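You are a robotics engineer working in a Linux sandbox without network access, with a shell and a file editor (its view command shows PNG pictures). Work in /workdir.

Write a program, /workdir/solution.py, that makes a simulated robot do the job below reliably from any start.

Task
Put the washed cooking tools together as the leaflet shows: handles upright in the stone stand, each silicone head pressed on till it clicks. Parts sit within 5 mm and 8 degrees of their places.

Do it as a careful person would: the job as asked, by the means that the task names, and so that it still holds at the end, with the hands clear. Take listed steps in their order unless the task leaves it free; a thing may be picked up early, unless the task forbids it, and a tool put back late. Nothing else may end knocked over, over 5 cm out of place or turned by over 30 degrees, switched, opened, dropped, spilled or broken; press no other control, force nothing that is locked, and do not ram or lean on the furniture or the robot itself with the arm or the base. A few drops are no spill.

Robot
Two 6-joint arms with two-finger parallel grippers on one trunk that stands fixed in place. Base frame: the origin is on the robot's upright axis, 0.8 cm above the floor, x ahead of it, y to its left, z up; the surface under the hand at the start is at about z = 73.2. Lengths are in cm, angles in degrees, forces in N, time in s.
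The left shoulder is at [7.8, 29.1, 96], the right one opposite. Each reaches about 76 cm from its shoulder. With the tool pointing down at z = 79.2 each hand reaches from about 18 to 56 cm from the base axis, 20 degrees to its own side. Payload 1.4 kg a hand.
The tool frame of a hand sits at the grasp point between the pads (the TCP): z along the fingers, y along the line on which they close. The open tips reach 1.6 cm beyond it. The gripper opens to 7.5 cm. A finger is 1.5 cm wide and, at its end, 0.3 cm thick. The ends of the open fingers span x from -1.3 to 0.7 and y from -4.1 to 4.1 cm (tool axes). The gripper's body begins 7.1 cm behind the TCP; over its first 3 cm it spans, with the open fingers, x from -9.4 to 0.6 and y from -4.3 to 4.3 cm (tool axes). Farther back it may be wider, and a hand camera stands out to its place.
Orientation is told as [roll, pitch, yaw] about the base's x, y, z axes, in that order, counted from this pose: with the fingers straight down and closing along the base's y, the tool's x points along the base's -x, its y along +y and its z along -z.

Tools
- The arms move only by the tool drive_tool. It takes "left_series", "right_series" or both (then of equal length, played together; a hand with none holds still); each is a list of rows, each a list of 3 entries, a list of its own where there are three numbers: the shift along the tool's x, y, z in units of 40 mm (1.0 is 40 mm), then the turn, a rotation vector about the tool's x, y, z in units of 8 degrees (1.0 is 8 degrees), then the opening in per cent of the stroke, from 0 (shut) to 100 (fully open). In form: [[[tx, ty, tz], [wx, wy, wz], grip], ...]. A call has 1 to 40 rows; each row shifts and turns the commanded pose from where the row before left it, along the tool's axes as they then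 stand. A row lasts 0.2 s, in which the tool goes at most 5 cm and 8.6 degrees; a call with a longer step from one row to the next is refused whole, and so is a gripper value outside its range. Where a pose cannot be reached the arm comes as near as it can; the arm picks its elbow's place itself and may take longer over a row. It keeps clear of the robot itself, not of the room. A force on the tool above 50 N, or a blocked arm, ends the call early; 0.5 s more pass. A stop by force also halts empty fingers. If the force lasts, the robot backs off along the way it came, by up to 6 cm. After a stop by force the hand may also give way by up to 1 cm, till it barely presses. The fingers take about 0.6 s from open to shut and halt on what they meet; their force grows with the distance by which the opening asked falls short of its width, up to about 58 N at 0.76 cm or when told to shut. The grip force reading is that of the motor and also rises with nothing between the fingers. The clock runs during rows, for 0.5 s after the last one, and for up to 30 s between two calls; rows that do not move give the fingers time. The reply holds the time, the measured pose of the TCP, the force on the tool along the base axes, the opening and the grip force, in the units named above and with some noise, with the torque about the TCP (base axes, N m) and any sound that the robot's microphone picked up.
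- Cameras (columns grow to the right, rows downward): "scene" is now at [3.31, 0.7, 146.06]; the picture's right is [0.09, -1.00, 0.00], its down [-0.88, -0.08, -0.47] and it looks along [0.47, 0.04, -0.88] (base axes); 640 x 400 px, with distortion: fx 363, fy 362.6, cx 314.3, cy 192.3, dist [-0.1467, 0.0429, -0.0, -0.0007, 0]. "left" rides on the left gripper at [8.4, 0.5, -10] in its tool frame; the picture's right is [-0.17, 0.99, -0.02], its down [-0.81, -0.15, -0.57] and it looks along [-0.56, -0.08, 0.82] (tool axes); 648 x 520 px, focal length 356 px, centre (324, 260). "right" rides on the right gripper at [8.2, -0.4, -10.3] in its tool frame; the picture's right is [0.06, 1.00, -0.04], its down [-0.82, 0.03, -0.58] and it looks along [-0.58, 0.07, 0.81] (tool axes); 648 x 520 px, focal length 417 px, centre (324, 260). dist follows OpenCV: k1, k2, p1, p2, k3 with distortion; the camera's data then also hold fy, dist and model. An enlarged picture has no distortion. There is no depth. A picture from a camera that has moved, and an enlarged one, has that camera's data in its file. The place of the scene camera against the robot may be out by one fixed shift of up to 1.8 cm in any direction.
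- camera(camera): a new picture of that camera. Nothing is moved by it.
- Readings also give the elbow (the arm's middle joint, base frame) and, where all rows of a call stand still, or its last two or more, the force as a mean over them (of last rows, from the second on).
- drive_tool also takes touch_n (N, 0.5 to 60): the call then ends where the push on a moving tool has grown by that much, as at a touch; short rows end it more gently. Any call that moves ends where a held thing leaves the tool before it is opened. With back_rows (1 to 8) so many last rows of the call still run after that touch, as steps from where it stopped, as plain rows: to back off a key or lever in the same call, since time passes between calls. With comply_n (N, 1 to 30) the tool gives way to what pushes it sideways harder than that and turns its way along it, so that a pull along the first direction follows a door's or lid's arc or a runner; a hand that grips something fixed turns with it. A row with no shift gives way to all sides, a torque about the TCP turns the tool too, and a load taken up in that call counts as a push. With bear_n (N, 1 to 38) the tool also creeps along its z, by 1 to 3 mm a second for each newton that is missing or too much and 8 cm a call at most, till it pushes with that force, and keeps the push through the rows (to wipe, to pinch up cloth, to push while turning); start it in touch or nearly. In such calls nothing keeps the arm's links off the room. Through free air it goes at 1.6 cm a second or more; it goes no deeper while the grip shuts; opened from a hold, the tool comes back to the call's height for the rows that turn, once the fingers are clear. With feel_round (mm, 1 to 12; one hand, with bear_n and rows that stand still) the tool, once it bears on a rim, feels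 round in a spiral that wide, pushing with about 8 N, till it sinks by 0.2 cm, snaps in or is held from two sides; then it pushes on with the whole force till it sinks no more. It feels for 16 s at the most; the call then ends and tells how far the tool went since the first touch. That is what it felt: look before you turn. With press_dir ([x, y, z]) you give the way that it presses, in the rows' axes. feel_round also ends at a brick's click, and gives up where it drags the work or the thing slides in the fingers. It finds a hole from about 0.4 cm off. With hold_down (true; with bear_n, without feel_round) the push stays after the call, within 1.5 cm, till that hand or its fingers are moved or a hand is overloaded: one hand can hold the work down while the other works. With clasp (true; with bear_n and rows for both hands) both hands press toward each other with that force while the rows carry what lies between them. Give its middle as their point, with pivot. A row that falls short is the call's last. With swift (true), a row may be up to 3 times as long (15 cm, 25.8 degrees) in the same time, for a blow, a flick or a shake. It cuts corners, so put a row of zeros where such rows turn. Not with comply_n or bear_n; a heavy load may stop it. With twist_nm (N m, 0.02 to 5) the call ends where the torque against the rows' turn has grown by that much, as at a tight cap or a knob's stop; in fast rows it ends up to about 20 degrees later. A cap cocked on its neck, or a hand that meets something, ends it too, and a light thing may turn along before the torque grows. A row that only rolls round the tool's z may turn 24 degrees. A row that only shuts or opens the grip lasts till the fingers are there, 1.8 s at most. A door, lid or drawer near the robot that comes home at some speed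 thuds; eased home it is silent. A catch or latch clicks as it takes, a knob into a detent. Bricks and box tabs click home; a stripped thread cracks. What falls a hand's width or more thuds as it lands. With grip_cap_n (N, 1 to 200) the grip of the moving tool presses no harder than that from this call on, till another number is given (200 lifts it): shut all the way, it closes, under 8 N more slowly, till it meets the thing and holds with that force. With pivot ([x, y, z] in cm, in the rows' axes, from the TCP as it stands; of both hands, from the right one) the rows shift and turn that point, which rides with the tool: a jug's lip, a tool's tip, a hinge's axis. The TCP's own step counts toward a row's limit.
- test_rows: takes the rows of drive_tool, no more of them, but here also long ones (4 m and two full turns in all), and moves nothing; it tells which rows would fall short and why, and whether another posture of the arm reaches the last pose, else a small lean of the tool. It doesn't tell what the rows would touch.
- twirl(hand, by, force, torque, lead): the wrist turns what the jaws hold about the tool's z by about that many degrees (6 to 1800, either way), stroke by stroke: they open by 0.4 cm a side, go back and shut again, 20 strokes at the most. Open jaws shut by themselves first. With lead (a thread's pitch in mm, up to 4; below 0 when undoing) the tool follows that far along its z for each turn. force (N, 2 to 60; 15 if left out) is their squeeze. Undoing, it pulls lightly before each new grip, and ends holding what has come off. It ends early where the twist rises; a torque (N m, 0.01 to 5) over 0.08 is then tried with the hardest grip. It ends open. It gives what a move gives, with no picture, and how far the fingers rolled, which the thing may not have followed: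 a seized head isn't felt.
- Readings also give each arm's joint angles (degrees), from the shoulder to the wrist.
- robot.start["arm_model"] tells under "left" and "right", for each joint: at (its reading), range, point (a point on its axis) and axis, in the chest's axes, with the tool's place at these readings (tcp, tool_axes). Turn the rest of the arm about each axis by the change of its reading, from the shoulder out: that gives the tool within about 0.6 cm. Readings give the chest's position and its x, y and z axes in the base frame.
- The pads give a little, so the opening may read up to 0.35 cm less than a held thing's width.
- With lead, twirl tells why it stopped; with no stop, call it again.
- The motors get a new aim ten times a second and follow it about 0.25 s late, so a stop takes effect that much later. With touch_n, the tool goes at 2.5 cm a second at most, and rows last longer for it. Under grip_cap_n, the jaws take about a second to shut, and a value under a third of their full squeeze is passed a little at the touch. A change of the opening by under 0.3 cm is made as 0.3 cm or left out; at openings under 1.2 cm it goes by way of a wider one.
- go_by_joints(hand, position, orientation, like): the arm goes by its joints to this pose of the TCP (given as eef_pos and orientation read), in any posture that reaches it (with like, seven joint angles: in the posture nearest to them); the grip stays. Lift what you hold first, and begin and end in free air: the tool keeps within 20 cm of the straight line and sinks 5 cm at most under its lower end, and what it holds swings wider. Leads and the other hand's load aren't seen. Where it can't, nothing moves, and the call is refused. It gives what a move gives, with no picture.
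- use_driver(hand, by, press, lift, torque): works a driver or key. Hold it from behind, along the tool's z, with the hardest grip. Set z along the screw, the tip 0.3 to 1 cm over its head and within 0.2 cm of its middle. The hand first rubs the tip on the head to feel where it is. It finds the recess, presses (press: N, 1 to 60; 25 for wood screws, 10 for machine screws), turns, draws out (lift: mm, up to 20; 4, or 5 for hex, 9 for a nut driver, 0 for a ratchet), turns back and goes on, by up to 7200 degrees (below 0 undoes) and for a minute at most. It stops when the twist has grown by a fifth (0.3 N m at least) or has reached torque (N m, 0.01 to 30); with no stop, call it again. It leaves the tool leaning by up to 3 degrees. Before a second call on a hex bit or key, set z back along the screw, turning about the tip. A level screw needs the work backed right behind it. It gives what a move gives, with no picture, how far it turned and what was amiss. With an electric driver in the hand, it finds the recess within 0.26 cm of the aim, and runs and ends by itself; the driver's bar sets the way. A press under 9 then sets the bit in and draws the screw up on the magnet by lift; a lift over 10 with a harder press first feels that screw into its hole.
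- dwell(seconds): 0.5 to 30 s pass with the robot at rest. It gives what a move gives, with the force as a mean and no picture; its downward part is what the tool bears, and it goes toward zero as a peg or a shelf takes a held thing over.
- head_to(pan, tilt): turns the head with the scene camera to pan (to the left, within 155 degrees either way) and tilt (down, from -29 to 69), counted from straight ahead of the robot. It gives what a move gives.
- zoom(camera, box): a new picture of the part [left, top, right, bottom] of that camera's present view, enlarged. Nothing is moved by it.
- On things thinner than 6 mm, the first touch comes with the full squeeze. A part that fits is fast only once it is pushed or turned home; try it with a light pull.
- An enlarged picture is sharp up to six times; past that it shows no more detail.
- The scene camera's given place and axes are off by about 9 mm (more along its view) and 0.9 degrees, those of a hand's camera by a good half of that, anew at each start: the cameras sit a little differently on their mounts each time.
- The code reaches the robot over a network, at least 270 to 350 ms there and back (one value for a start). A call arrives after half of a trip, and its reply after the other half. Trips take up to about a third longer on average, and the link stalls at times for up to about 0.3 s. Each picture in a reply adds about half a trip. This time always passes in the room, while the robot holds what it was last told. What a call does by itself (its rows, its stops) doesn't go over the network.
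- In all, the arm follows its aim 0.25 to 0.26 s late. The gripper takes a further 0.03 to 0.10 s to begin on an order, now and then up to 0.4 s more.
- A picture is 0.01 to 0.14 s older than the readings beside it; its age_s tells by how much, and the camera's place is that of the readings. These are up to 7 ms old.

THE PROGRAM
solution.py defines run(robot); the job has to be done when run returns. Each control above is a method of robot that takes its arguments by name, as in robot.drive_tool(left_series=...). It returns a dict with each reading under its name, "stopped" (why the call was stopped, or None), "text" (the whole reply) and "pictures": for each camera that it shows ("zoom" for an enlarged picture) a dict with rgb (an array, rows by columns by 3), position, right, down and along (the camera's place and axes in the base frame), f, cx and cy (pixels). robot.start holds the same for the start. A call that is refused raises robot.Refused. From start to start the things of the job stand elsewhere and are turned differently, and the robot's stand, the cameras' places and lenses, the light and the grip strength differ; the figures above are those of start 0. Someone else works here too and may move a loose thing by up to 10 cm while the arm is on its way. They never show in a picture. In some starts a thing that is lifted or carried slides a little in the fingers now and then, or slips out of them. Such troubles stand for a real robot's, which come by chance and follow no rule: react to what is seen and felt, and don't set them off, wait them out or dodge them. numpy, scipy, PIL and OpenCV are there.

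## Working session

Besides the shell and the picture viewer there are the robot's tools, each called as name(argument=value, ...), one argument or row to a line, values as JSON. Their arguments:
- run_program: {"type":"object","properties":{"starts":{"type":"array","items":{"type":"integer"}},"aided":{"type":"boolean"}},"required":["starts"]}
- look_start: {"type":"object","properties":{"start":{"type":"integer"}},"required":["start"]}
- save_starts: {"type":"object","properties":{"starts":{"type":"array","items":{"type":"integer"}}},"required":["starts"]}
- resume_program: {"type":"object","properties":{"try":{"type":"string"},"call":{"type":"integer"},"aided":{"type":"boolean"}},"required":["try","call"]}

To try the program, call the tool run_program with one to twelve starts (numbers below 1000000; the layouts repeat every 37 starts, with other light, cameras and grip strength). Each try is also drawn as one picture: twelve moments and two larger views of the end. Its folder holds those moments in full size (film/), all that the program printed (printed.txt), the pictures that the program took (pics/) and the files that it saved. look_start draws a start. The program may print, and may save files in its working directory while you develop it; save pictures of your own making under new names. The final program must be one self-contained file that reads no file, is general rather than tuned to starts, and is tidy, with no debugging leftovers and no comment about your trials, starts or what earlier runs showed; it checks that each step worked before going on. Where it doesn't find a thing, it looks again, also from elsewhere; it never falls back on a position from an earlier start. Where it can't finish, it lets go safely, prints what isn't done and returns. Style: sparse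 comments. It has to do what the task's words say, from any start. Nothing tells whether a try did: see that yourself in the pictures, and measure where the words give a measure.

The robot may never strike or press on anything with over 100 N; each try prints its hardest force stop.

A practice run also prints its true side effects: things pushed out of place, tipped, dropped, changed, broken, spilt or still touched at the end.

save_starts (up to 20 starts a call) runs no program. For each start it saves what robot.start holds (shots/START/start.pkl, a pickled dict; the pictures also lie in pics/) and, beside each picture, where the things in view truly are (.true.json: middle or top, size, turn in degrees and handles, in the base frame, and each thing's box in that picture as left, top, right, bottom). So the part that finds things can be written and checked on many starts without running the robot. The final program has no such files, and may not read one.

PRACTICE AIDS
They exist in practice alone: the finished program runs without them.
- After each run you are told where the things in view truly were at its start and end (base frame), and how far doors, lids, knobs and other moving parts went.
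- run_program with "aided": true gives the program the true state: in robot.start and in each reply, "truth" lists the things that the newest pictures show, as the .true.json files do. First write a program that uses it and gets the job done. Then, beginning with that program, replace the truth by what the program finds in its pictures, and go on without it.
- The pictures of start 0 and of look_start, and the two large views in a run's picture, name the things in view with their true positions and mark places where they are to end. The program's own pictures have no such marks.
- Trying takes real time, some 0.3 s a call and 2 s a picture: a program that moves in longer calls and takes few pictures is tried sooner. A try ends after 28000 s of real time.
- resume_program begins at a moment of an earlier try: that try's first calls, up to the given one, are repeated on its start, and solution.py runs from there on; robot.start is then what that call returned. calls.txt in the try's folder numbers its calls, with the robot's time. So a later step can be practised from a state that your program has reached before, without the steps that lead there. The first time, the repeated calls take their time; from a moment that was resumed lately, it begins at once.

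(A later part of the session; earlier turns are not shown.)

run_program(
  starts=[0,1,3,4],
)

```text
start 0: the program ran to its end; ended at 990 s after 599 calls; force stops 3, the hardest at 62 N; side effects: head rack was pushed out of place; the hand isn't clear of utensil handle2; picture: runs/016_start0/film.png
truly, at the start (base frame, cm): stone utensil stand middle [50.0, -0.1, 75.3], turned -101.0 degrees; beech handle middle [39.7, 44.1, 76.1], turned -56.0 degrees; beech handle middle [44.1, 39.5, 76.1], turned -74.0 degrees; beech handle middle [45.6, 35.3, 76.1], turned -71.0 degrees; beech handle middle [45.8, 29.0, 76.1], turned -84.0 degrees; pink spatula head middle [40.9, -42.5, 79.4], turned 56.0 degrees; green turner head middle [38.4, -28.4, 79.5], turned -114.0 degrees; yellow scraper head middle [40.0, -38.7, 75.0], turned 124.0 degrees; blue brush head middle [35.5, -21.1, 74.6], turned -86.0 degrees; pegged drying board middle [40.7, -34.5, 74.6], turned -114.0 degrees; ribbed drying board middle [44.2, 37.6, 74.3], turned -67.0 degrees; leaflet middle [70.9, 0.9, 86.4], turned -84.0 degrees
truly, at the end (base frame, cm): stone utensil stand middle [38.5, -19.2, 75.3], turned -108.0 degrees; beech handle middle [37.7, 0.7, 73.9], turned 69.0 degrees; beech handle middle [37.3, -22.7, 83.6], turned -108.0 degrees; beech handle middle [35.1, -29.7, 83.6], turned 74.0 degrees; beech handle middle [39.7, -15.7, 83.6], turned -109.0 degrees; pink spatula head middle [48.7, -3.6, 74.0], turned -111.0 degrees; green turner head middle [33.2, -38.6, 79.5], turned -106.0 degrees; yellow scraper head middle [36.4, -48.5, 75.0], turned 133.0 degrees; blue brush head middle [29.6, -25.9, 73.9], turned 174.0 degrees; pegged drying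 board middle [36.5, -44.4, 74.6], turned -105.0 degrees; ribbed drying board middle [44.1, 37.9, 74.3], turned -66.0 degrees; checked napkin middle [69.7, -56.2, 75.3], its own corners [[76.5, -54.0, 74.1], [73.4, -63.1, 73.2], [63.1, -56.5, 73.2], [70.5, -45.1, 73.6]], 17% lying open
handle 1: not where it was: stand
pink: the grip on pink did not take
pink: pink has slid in the fingers
pink: the grip on pink did not take
pink: pink has slid in the fingers
green: the left arm was stopped: stopped in row 25 (left hand): the force on the tool passed its limit at 62 N (the readings are from after the stop); the commanded pose is now the measured one
green: the left arm was stopped: stopped in row 7 (left hand): the force on the tool passed its limit at 53 N (the readings are from after the stop); the commanded pose is now the measured one
green: not where it was: yellow, blue
green: not where it was: green
green: the left arm was stopped: stopped in row 4 (left hand): the arm was blocked (forearm on something outside); the commanded pose is now the measured one
green: not where it was: green, yellow
green: the right arm was stopped: stopped in row 3 (right hand): the force on the tool passed its limit at 53 N (the readings are from after the stop); the commanded pose is now the measured one
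green: not where it was: green
/wrap.py", line 44, in go
    try: J.work()
         ~~~~~~^^
  File "/workdir/src/job.py", line 288, in work
    self.assemble(name)
    ~~~~~~~~~~~~~^^^^^^
  File "/workdir/src/job.py", line 263, in assemble
    raise Trouble(f"{name} could not be fitted")
space.Trouble: green could not be fitted

calls 599 pics 268 robot 989.0 real 1397 cpu 87

start 1: the program ran to its end; ended at 832 s after 548 calls; force stops 0; side effects: none; picture: runs/016_start1/film.png
truly, at the start (base frame, cm): stone utensil stand middle [48.0, -1.0, 76.5], turned -52.0 degrees; beech handle middle [47.0, 45.5, 77.2], turned 78.0 degrees; beech handle middle [46.1, 41.2, 77.2], turned 78.0 degrees; beech handle middle [45.2, 36.9, 77.2], turned 78.0 degrees; beech handle middle [44.7, 31.2, 77.2], turned -88.0 degrees; pink spatula head middle [51.8, -29.9, 80.2], turned 95.0 degrees; green turner head middle [42.7, -22.3, 80.2], turned -85.0 degrees; yellow scraper head middle [57.7, -28.8, 75.8], turned -67.0 degrees; blue brush head middle [48.0, -34.1, 76.3], turned 164.0 degrees; ribbed drying board middle [46.2, 38.8, 75.6], turned -102.0 degrees; pegged drying board middle [47.3, -26.1, 75.8], turned -85.0 degrees
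truly, at the end (base frame, cm): stone utensil stand middle [48.0, -1.0, 76.5], turned -52.0 degrees; beech handle middle [41.8, 7.0, 84.0], turned -52.0 degrees; beech handle middle [45.9, 1.6, 84.0], turned 127.0 degrees; beech handle middle [50.0, -3.6, 84.0], turned 129.0 degrees; beech handle middle [54.1, -8.9, 84.0], turned 128.0 degrees; pink spatula head middle [54.1, -8.9, 94.7], turned 128.0 degrees; green turner head middle [49.9, -3.6, 94.7], turned -51.0 degrees; yellow scraper head middle [62.3, -35.1, 75.0], turned -21.0 degrees; blue brush head middle [47.9, -34.0, 76.3], turned 164.0 degrees; ribbed drying board middle [46.2, 38.8, 75.6], turned -102.0 degrees; pegged drying board middle [47.3, -26.1, 75.8], turned -85.0 degrees
handle 3: not where it was: yellow
yellow: not where it was: yellow
yellow: no way to take yellow to its seat
yellow: no way to take yellow to its seat
yellow: no way to take yellow to its seat
yellow: no way to take yellow to its seat
yellow: no way to take yellow to its seat
yellow: no way to take yellow to its seat
yellow: no way to take yellow to its seat
wrap.py", line 44, in go
    try: J.work()
         ~~~~~~^^
  File "/workdir/src/job.py", line 288, in work
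    self.assemble(name)
    ~~~~~~~~~~~~~^^^^^^
  File "/workdir/src/job.py", line 263, in assemble
    raise Trouble(f"{name} could not be fitted")
space.Trouble: yellow could not be fitted

calls 548 pics 247 robot 823.3 real 1149 cpu 71

start 3: the program ran to its end; ended at 867 s after 608 calls; force stops 0; side effects: none; picture: runs/016_start3/film.png
truly, at the start (base frame, cm): stone utensil stand middle [44.3, 7.9, 76.3], turned 25.0 degrees; beech handle middle [45.5, 44.1, 77.0], turned -72.0 degrees; beech handle middle [48.0, 40.0, 77.0], turned -69.0 degrees; beech handle middle [50.6, 35.1, 77.0], turned -64.0 degrees; beech handle middle [51.5, 31.1, 77.0], turned -62.0 degrees; pink spatula head middle [52.4, -22.1, 80.3], turned 115.0 degrees; green turner head middle [38.8, -19.3, 80.4], turned -68.0 degrees; yellow scraper head middle [43.6, -11.9, 75.9], turned -104.0 degrees; blue brush head middle [57.5, -27.1, 75.5], turned -154.0 degrees; ribbed drying board middle [48.8, 37.0, 75.3], turned -62.0 degrees; pegged drying board middle [44.7, -21.8, 75.6], turned -68.0 degrees
truly, at the end (base frame, cm): stone utensil stand middle [44.3, 7.9, 76.3], turned 25.0 degrees; beech handle middle [34.5, 3.3, 84.4], turned -155.0 degrees; beech handle middle [54.0, 12.5, 84.4], turned -155.0 degrees; beech handle middle [47.6, 9.4, 84.4], turned -155.0 degrees; beech handle middle [40.9, 6.4, 84.4], turned -154.0 degrees; pink spatula head middle [34.5, 3.3, 95.9], turned -155.0 degrees; green turner head middle [40.9, 6.4, 96.2], turned 25.0 degrees; yellow scraper head middle [47.6, 9.4, 95.9], turned -155.0 degrees; blue brush head middle [57.9, -27.0, 75.5], turned -162.0 degrees; ribbed drying board middle [48.8, 37.0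, 75.3], turned -62.0 degrees; pegged drying board middle [45.5, -21.7, 75.6], turned -68.0 degrees
handle 2: not where it was: handle 4
blue: no way to take blue to its seat
blue: no way to take blue to its seat
blue: no way to take blue to its seat
blue: no way to take blue to its seat
blue: no way to take blue to its seat
blue: no way to take blue to its seat
blue: no way to take blue to its seat
blue: no way to take blue to its seat
v/wrap.py", line 44, in go
    try: J.work()
         ~~~~~~^^
  File "/workdir/src/job.py", line 288, in work
    self.assemble(name)
    ~~~~~~~~~~~~~^^^^^^
  File "/workdir/src/job.py", line 263, in assemble
    raise Trouble(f"{name} could not be fitted")
space.Trouble: blue could not be fitted

calls 608 pics 271 robot 852.1 real 1264 cpu 82

start 4: the program ran to its end; ended at 1038 s after 661 calls; force stops 0; side effects: utensil spatula on the floor; utensil handle3 on the floor; utensil turner is still touched; picture: runs/016_start4/film.png
truly, at the start (base frame, cm): stone utensil stand middle [48.3, 9.3, 76.5], turned -35.0 degrees; beech handle middle [51.5, 52.4, 77.1], turned -103.0 degrees; beech handle middle [49.7, 47.5, 77.1], turned -111.0 degrees; beech handle middle [48.4, 41.8, 77.1], turned -112.0 degrees; beech handle middle [44.3, 37.5, 77.1], turned -108.0 degrees; pink spatula head middle [46.6, -28.1, 80.7], turned 55.0 degrees; green turner head middle [44.8, -15.0, 80.7], turned -127.0 degrees; yellow scraper head middle [44.1, -24.8, 76.2], turned -43.0 degrees; blue brush head middle [39.3, -16.8, 76.2], turned -127.0 degrees; pegged drying board middle [45.7, -21.5, 75.8], turned -127.0 degrees; ribbed drying board middle [48.1, 45.8, 75.4], turned -110.0 degrees
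truly, at the end (base frame, cm): stone utensil stand middle [47.8, -4.8, 78.5], turned -24.0 degrees; beech handle middle [41.2, -11.9, 77.9], turned -20.0 degrees; beech handle middle [47.2, -14.6, 77.9], turned 154.0 degrees; beech handle middle [53.9, -17.4, 77.9], turned 152.0 degrees; green turner head middle [46.4, -1.0, 105.0], turned 179.0 degrees; yellow scraper head middle [49.8, -28.0, 76.2], turned -62.0 degrees; blue brush head middle [45.2, -21.5, 76.3], turned -137.0 degrees; pegged drying board middle [50.9, -24.9, 75.8], turned -134.0 degrees; leaflet middle [80.4, 10.2, 87.6], turned -75.0 degrees
handle 3: the left arm was stopped: stopped in row 7 (left hand): the held thing left the tool; the commanded pose is now the measured one
green: the left arm was stopped: stopped in row 2 (left hand): the held thing left the tool; the commanded pose is now the measured one
green: the grip on green did not take
green: not where it was: green
green: the grip on green did not take
green: the grip on green did not take
green: the grip on green did not take
green: the grip on green did not take
green: the grip on green did not take
/wrap.py", line 44, in go
    try: J.work()
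         ~~~~~~^^
  File "/workdir/src/job.py", line 288, in work
    self.assemble(name)
    ~~~~~~~~~~~~~^^^^^^
  File "/workdir/src/job.py", line 263, in assemble
    raise Trouble(f"{name} could not be fitted")
space.Trouble: green could not be fitted

calls 661 pics 263 robot 1038.3 real 1438 cpu 70
```

```bash
cd /workdir && ls && wc -l src/*.py dev/*.py && cat src/kin.py src/shapes.py
```

```text
dev
old
pics
runs
shots
solution.py
src
start0
view
   151 src/find.py
   290 src/job.py
   156 src/kin.py
   122 src/rig.py
   173 src/route.py
   189 src/scout.py
   162 src/shapes.py
   141 src/space.py
   118 src/view.py
   265 src/world.py
    80 dev/cal0.py
    31 dev/cal1.py
     8 dev/cal2.py
    24 dev/col.py
    14 dev/dbg.py
    19 dev/e1.py
    28 dev/e2.py
    44 dev/e3.py
    29 dev/e4.py
    32 dev/e5.py
    27 dev/e6.py
     4 dev/ed.py
    48 dev/exp_base.py
    59 dev/fing.py
    40 dev/harness.py
    26 dev/kin0.py
    10 dev/lag.py
     9 dev/lag2.py
    12 dev/lag3.py
     9 dev/lowfits.py
    13 dev/mock0.py
    40 dev/mock1.py
    12 dev/mont.py
    12 dev/osc.py
    26 dev/reach.py
    64 dev/shape.py
     3 dev/sol_dev.py
     8 dev/t1.py
    26 dev/t2.py
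    40 dev/t3.py
    15 dev/t4.py
    17 dev/t5.py
    39 dev/t6.py
    18 dev/t7.py
     4 dev/t8.py
    10 dev/tab.py
    51 dev/wrap.py
  2718 total
import copy
import functools
import itertools

import cv2
import numpy as np
from scipy.linalg import block_diag
from scipy.spatial.transform import Rotation

# ---- Geometry and the arms' kinematics (cm, degrees) ----

SIDE = {"left": 1.0, "right": -1.0}
OTHER = {"left": "right", "right": "left"}
AHEAD, LEFT, UP = np.eye(3)
DOWN = np.diag([-1.0, 1.0, -1.0])
LIMITS = np.array([[-148, 173], [-88, 118], [14, 175], [-88, 88], [2, 178], [-118, 118]], float)
STIFFNESS = np.array([6.0, 6.0, 6.0, 0.21, 0.21, 0.21])
STROKE = 7.5


def norm(v):
    return np.linalg.norm(v, axis=-1)


def unit(v):
    return np.asarray(v, float) / np.maximum(norm(v), 1e-9)[..., None]


def dot(a, b):
    return (a * b).sum(-1)


def turn(axis, degrees):
    return Rotation.from_rotvec(unit(axis) * np.radians(degrees)[..., None]).as_matrix()


def rotvec(R):
    return Rotation.from_matrix(R[..., :3, :3]).as_rotvec()


def pose(R=np.eye(3), p=(0, 0, 0)):
    T = np.zeros(np.broadcast_shapes(np.shape(R)[:-2], np.shape(p)[:-1]) + (4, 4))
    T[..., :3, :3], T[..., :3, 3], T[..., 3, 3] = R, p, 1.0
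    return T


def shift(p):
    return pose(p=p)


def nudge(d):
    return pose(Rotation.from_rotvec(d[3:6]).as_matrix(), d[:3])


def inv(T):
    return np.linalg.inv(T)


def apply(T, points):
    origin = T[:3, 3] if T.ndim == 2 else T[..., None, :3, 3]
    return np.asarray(points, float) @ np.swapaxes(T[..., :3, :3], -1, -2) + origin


def adjoint(T):
    R = T[:3, :3]
    return np.block([[R, np.cross(T[:3, 3], R.T).T], [np.zeros((3, 3)), R]])


def apart(A, B):
    """Distance and angle between two poses."""
    D = inv(A) @ B
    return norm(D[..., :3, 3]), np.degrees(norm(rotvec(D)))


def between(A, B, shares):
    D, shares = inv(A) @ B, np.asarray(shares)[:, None]
    return A @ pose(Rotation.from_rotvec(rotvec(D) * shares).as_matrix(), D[:3, 3] * shares)


def spread(cm, degrees, frame=np.eye(4)):
    """Covariance of a pose, from deviations along and about the axes of a frame given relative to it."""
    A = adjoint(frame) * np.r_[np.ones(3) * cm, np.ones(3) * np.radians(degrees)]
    return A @ A.T


def links(hand, q):
    """Points along the arm (foot, shoulder, elbow, bend, wrist, ball, motor), the joint axes and the tool pose."""
    s, a = SIDE[hand], np.moveaxis(np.radians(q), -1, 0)[..., None]
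    out = np.cos(a[0]) * AHEAD - s * np.sin(a[0]) * LEFT
    side = np.cos(a[0]) * LEFT + s * np.sin(a[0]) * AHEAD

    def leaning(angle):
        return np.sin(angle) * out + np.cos(angle) * UP

    foot = np.array([6.0, 30.0 * s, 96.0]) + 0 * out
    shoulder = foot + 2.0 * out
    elbow = shoulder + 26.4 * leaning(a[1])
    bend = elbow + 6.0 * leaning(a[1] + a[2] - np.pi / 2)
    wrist = bend + 24.5 * leaning(a[1] + a[2])
    d, u = leaning(a[1] + a[2] + a[3]), leaning(a[1] + a[2] + a[3] - np.pi / 2)
    ball = wrist + 7.4 * d
    c, r = s * (a[4] - np.pi / 2), -s * a[5]
    z, y = np.cos(c) * d + np.sin(c) * side, np.cos(c) * side - np.sin(c) * d
    x, y = np.sin(r) * y - np.cos(r) * u, np.sin(r) * u + np.cos(r) * y
    return (np.stack([foot, shoulder, elbow, bend, wrist, ball, ball + 6.0 * u], -2),
            np.stack([0 * out - s * UP, side, side, side, s * u, -s * z], -2),
            pose(np.stack([x, y, z], -1), ball + 16.63 * z + 4.4 * x))


def fk(hand, q):
    return links(hand, q)[2]


def leeway(q):
    return np.minimum(q - LIMITS[:, 0], LIMITS[:, 1] - q).min(-1)


def ik(hand, T):
    """Joint angles for tool poses; out of reach, they lie beyond the limits."""
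    s, x, z = SIDE[hand], T[..., :3, 0], T[..., :3, 2]
    ball = T[..., :3, 3] - 16.63 * z - 4.4 * x - np.array([6.0, 30.0 * s, 96.0])
    out = unit(ball * [1, 1, 0])
    side = np.cross(UP, out)
    c, b = np.arcsin(np.clip(dot(z, side), -1, 1)), np.arctan2(-z[..., 2], dot(z, out))
    u = np.sin(b)[..., None] * out + np.cos(b)[..., None] * UP
    r = np.arctan2(dot(x, np.cross(u, z)), -dot(x, u))
    far, high, fore = dot(ball, out) - 2.0 - 7.4 * np.cos(b), ball[..., 2] + 7.4 * np.sin(b), np.hypot(24.5, 6.0)
    bend = np.arccos(np.clip((far ** 2 + high ** 2 - 26.4 ** 2 - fore ** 2) / (2 * 26.4 * fore), -1, 1))
    q2 = np.arctan2(far, high) - np.arctan2(fore * np.sin(bend), 26.4 + fore * np.cos(bend))
    q1, q3 = -s * np.arctan2(out[..., 1], out[..., 0]), bend + np.arctan2(6.0, 24.5)
    return np.degrees(np.stack([q1, q2, q3, b - q2 - q3 + np.pi / 2, np.pi / 2 + s * c, -s * r], -1))


def jacobian(hand, q, point=(0, 0, 0)):
    """Shift (cm) and turn (rad) of a point that rides on the tool, for a degree of each joint."""
    points, axes, _ = links(hand, q)
    return np.radians(np.hstack([np.cross(axes, point - points[[0, 1, 2, 4, 5, 5]]), axes])).T


def weight_torques(hand, q):
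    points, axes, T = links(hand, q)
    centres = np.array([(points[1] + points[2]) / 2, (points[3] + points[4]) / 2, points[5], points[5] + 6 * T[:3, 2]])
    carried = np.array([[1, 1, 1, 1], [1, 1, 1, 1], [0, 1, 1, 1], [0, 0, 1, 1], [0, 0, 0, 1], [0, 0, 0, 1]])
    weights = carried * [0.144, 0.096, 0.046, 0.098]
    levers = weights @ centres - weights.sum(1)[:, None] * points[[0, 1, 2, 4, 5, 5]]
    return dot(axes, np.cross(UP, levers))


def lead(hand, q, point):
    """How far the aims of the soft joints must be ahead for each newton that a point of the tool pushes down."""
    return -np.degrees(jacobian(hand, q, apply(fk(hand, q), point))[2]) / 100 / STIFFNESS


def read_pose(reply, hand):
    R = Rotation.from_euler("xyz", reply[hand + "_orientation"], degrees=True).as_matrix()
    return pose(R @ DOWN, reply[hand + "_eef_pos"])
from kin import *

# ---- Shapes of the things and of the gripper, at nominal size ----

# Cross-sections: height, width, thickness, squareness.
NECK = [[0, 2.61, 1.61, 2.8], [1.93, 2.69, 1.6, 2.9]]
PROFILES = {
    "handle": [[0, 1.35, .79, 4], [.25, 1.9, 1.19, 4], [16, 1.92, 1.21, 4], [16.01, 1.39, .53, 8],
               [18.52, 1.38, .52, 8], [18.78, 1, .23, 8]],
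    "pink": NECK + [[2.55, 3, 1.54, 3.1], [3.4, 4.29, 1.36, 2.85], [4.37, 5.41, 1.03, 2.75], [5.62, 5.76, .78, 2.8],
                    [7, 5.82, .58, 2.8], [8.39, 5.44, .44, 2.6], [9.11, 4.7, .37, 2.4], [9.57, 3.35, .25, 2.2],
                    [9.74, 2.02, .18, 2.4]],
    "green": NECK + [[2.61, 2.89, 1.59, 2.9], [3.42, 3.89, 1.39, 2.6], [4.23, 4.95, .86, 2.8], [5.01, 5.28, .69, 2.9],
                     [7.01, 5.62, .42, 4.5], [9.59, 5.82, .32, 3.2], [9.75, 5.3, .12, 4.8]],
    "yellow": NECK + [[2.79, 2.92, 1.5, 3.1], [3.93, 3.26, 1.17, 3], [5.96, 3.34, .77, 2.9], [8.58, 3.32, .49, 2.9],
                      [9.29, 2.84, .31, 3], [9.69, 1.49, .14, 2.9]],
    "blue": NECK + [[2.32, 2.8, 1.55, 3], [3.08, 3.98, 1.49, 2.8], [3.71, 4.16, 1.45, 2.8], [4.44, 4.18, 1.35, 3],
                    [4.59, 3.85, 1.16, 6.6], [8.42, 3.78, 1.08, 6.8], [8.62, 3.72, .89, 6.4]]}
HEADS = ("pink", "green", "yellow", "blue")
HANDLES = tuple(f"handle {n}" for n in range(1, 5))
PARTS = HANDLES + HEADS
TENON, HOLE_DEPTH, PITCH, STAND_HEIGHT, BOARD_HEIGHT = 2.78, 3.4, 7.2, 4.2, 1.2
SQUARE = np.array([[-1, -1, 0], [1, -1, 0], [1, 1, 0], [-1, 1, 0]], float)
CUBE = np.array(list(itertools.product((-1.0, 1.0), repeat=3)))
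# A finger's sections: z, front x, back x, inner y, outer y at the front and at the back.
FINGER = np.array([[1.33, .59, -.28, 0, .16, .16], [1.24, .69, -.47, -.03, .21, .2], [0, .78, -1.65, 0, .38, .43],
                   [-1.5, .76, -2.72, .01, .66, .69], [-3, .78, -3.86, .06, 1.27, 1.29],
                   [-4.5, .78, -5.41, .19, 1.91, 1.49]])


def beads(first, last, radius, count):
    return np.column_stack([np.linspace(first, last, count), np.full(count, radius)])


def carry(T, spheres):
    centres = apply(T, spheres[:, :3])
    return np.concatenate([centres, np.broadcast_to(spheres[:, 3:], centres.shape[:-1] + (1,))], -1)


FINGER_SPHERES = np.vstack([beads((back, r, z), (0.78 - r, r, z), r, count) for z, r, back, count in [
    (1.13, .2, -.3, 3), (.55, .24, -.9, 4), (-.2, .28, -1.5, 4), (-1, .35, -2, 4), (-2, .5, -2.6, 4),
    (-3.1, .7, -3.3, 4), (-4.5, .95, -4.7, 4), (-6.2, 1.3, -8.1, 5)]])
BODY_SPHERES = np.vstack([beads((x, -3, -8.7), (x, 3, -8.7), 1.9, 4) for x in (-0.9, -4.4, -7.9)]
                         + [beads((-4.4, 0, -11.5), (-4.4, 0, -17), 3.3, 3)])


def gripper_spheres(opening, lens):
    """Fingers, body, and last the five of the camera on its stalk."""
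    finger = FINGER_SPHERES + [0, opening / 2, 0, 0]
    stalk = beads((1.5, 0, -12), lens + [-1, 0, -2], 1.1, 4)
    return np.vstack([finger, finger * [1, -1, 1, 1], BODY_SPHERES, stalk, np.r_[lens + [0.6, 0, -0.9], 1.9]])


class Shape:
    """Convex pieces for the silhouette, and boxes (middle, half size) for keeping clear."""

    def __init__(self, colour, vertices, pieces=None, boxes=(), scaled=True):
        self.colour, self.vertices, self.scaled = colour, np.array(vertices, float), scaled
        self.pieces = pieces or [np.arange(len(vertices))]
        self.boxes = np.array(boxes, float).reshape(-1, 2, 3)
        self.grain = max(0.22, norm(self.vertices).max() / 50)

    def contour(self, view, T):
        """Points of the shape that lie on its outline in a view, and the outline's normals there."""
        seen = apply(T, self.vertices)
        pixels = view.project(seen)
        mask = np.zeros(view.size[::-1], np.uint8)
        hulls = [piece[cv2.convexHull(np.float32(pixels[piece]), returnPoints=False).ravel()]
                 for piece in self.pieces if seen[piece, 2].min() > 2.0]
        if not hulls:
            return np.zeros((0, 3)), np.zeros((0, 2))
        for hull in hulls:
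            cv2.fillConvexPoly(mask, np.int32(np.clip(pixels[hull], -2e4, 2e4) * 16), 1, shift=4)
        a, b = np.concatenate(hulls), np.concatenate([np.append(hull[1:], hull[0]) for hull in hulls])
        length = norm(pixels[b] - pixels[a]) + 1e-9
        run = np.cumsum(length)
        at = np.arange(0.0, run[-1], max(1.5, run[-1] / 2500))
        e = np.searchsorted(run, at)
        a, b, w = a[e], b[e], ((run[e] - at) / length[e])[:, None]
        normals = (pixels[b] - pixels[a])[:, ::-1] * [1, -1] / length[e, None]
        points = self.vertices[a] * w + self.vertices[b] * (1 - w)
        probe = view.project(apply(T, points)) + 1.8 * normals
        keep = np.flatnonzero(view.shows(probe))
        keep = keep[mask[tuple(np.round(probe[keep]).astype(int).T[::-1])] == 0]
        return points[keep], normals[keep]


def ring(z, width, thickness, squareness):
    circle = np.round([np.cos(np.arange(24) * np.pi / 12), np.sin(np.arange(24) * np.pi / 12)], 9).T
    return np.insert(np.sign(circle) * abs(circle) ** (2 / squareness) * [width / 2, thickness / 2], 2, z, axis=1)


class Part(Shape):
    """A handle or head: z runs from the butt or socket to the tip, x across the width, from its middle."""

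    def __init__(self, colour):
        self.profile = np.array(PROFILES[colour], float)
        self.length = self.profile[-1, 0]
        self.profile[:, 0] -= self.length / 2
        rings = [ring(*section) for section in self.profile]
        heights = np.arange(-self.length / 2, self.length / 2, 0.3)
        self.skin = np.vstack([ring(z, *section) for z, section in zip(heights, self.section(heights).T)])
        cuts = np.array([0, 16.02, self.length] if colour == "handle" else [0, 2.4, 3.4, 5, self.length])
        boxes = []
        for low, high in zip(cuts - self.length / 2, cuts[1:] - self.length / 2):
            width, thickness = self.section(np.linspace(low, high, 12)).max(1)[:2]
            boxes.append([[0, 0, (low + high) / 2], [width / 2, thickness / 2, (high - low) / 2]])
        pieces = [np.arange(24 * i, 24 * i + 48) for i in range(len(rings) - 1)]
        super().__init__(colour, np.vstack(rings), pieces, boxes)
        heights = np.linspace(0.7 - self.length / 2, self.length / 2 - 0.4, int(self.length / 1.25))
        self.spheres = np.vstack([beads((t / 2 - w / 2, 0, z), (w / 2 - t / 2, 0, z), max(t / 2, 0.35), 2 + int(w / 3))
                                  for z, (w, t, _) in zip(heights, self.section(heights).T)])

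    def section(self, z):
        return np.array([np.interp(z, self.profile[:, 0], column) for column in self.profile.T[1:]])


class Stand(Shape):
    """The stone stand, from the middle of its top; the dark of its holes counts as outline."""

    def __init__(self):
        half = np.array([15, 4, STAND_HEIGHT / 2])
        rounding = 0.3 * unit((CUBE[1:] + 1) / 2)
        corners = [corner * (half - 0.3 + rounding) - half * UP for corner in CUBE]
        super().__init__("grey", np.vstack(corners), boxes=[[-half * UP, half]])
        self.holes = np.outer(np.arange(4) - 1.5, AHEAD) * PITCH

    def contour(self, view, T):
        found = [[rows[::len(rows) // 200 + 1] for rows in super().contour(view, T)]]
        for hole in self.holes:
            rims = [hole + SQUARE * [1.157, 0.806, 0], hole + SQUARE * [0.977, 0.626, 0] - 0.29 * UP]
            drawn = [np.float32(view.project(apply(T, rim))) for rim in rims]
            for rim, own, other in zip(rims, drawn, drawn[::-1]):
                points = np.vstack([rim * w + np.roll(rim, 1, 0) * (1 - w) for w in np.linspace(0.25, 0.75, 9)])
                normals = unit((own - np.roll(own, 1, 0))[:, ::-1] * [1, -1])
                normals = np.tile(normals * np.sign(dot(normals, own.mean(0) - own))[:, None], (9, 1))
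                pixels = view.project(apply(T, points))
                keep = view.shows(pixels) & [cv2.pointPolygonTest(other, tuple(p), False) >= 0 for p in pixels]
                found.append((points[keep], normals[keep]))
        return tuple(np.vstack(column) for column in zip(*found))


class Fingers(Shape):
    def __init__(self, opening):
        rings = [[(front, side * (opening / 2 + inner), z), (back, side * (opening / 2 + inner), z),
                  (back, side * (opening / 2 + rear), z), (front, side * (opening / 2 + fore), z)]
                 for side in (-1, 1) for z, front, back, inner, fore, rear in FINGER]
        pieces = [np.arange(4 * i, 4 * i + 8) for i in range(len(rings) - 1) if i != len(FINGER) - 1]
        super().__init__(None, np.vstack(rings), pieces, scaled=False)

    def contour(self, view, T):
        points, normals = super().contour(view, T)
        return points[points[:, 2] > -4.3], normals[points[:, 2] > -4.3]


SHEET = np.array([[-21, 6.8, 13.2], [21, 6.8, 13.2], [21, -6.8, -13.2], [-21, -6.8, -13.2]])
SHAPES = {name: Part(name.split()[0]) for name in HEADS + HANDLES}
SHAPES["stand"] = Stand()
SHAPES["leaflet"] = Shape("grey", SHEET, scaled=False, boxes=[
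    [[0, 2.9 + 1.36 * n, 5.3 * (n - 2)], [21.3, 9.7 - 1.36 * n, 2.65]] for n in range(5)])
SHAPES["board"] = Shape(None, (CUBE - UP) * [9, 9, BOARD_HEIGHT / 2], boxes=[
    [-UP * BOARD_HEIGHT / 2, [9, 9, BOARD_HEIGHT / 2]]] + [[4.5 * at + 0.8 * UP, [0.6, 0.6, 0.8]] for at in SQUARE])
```

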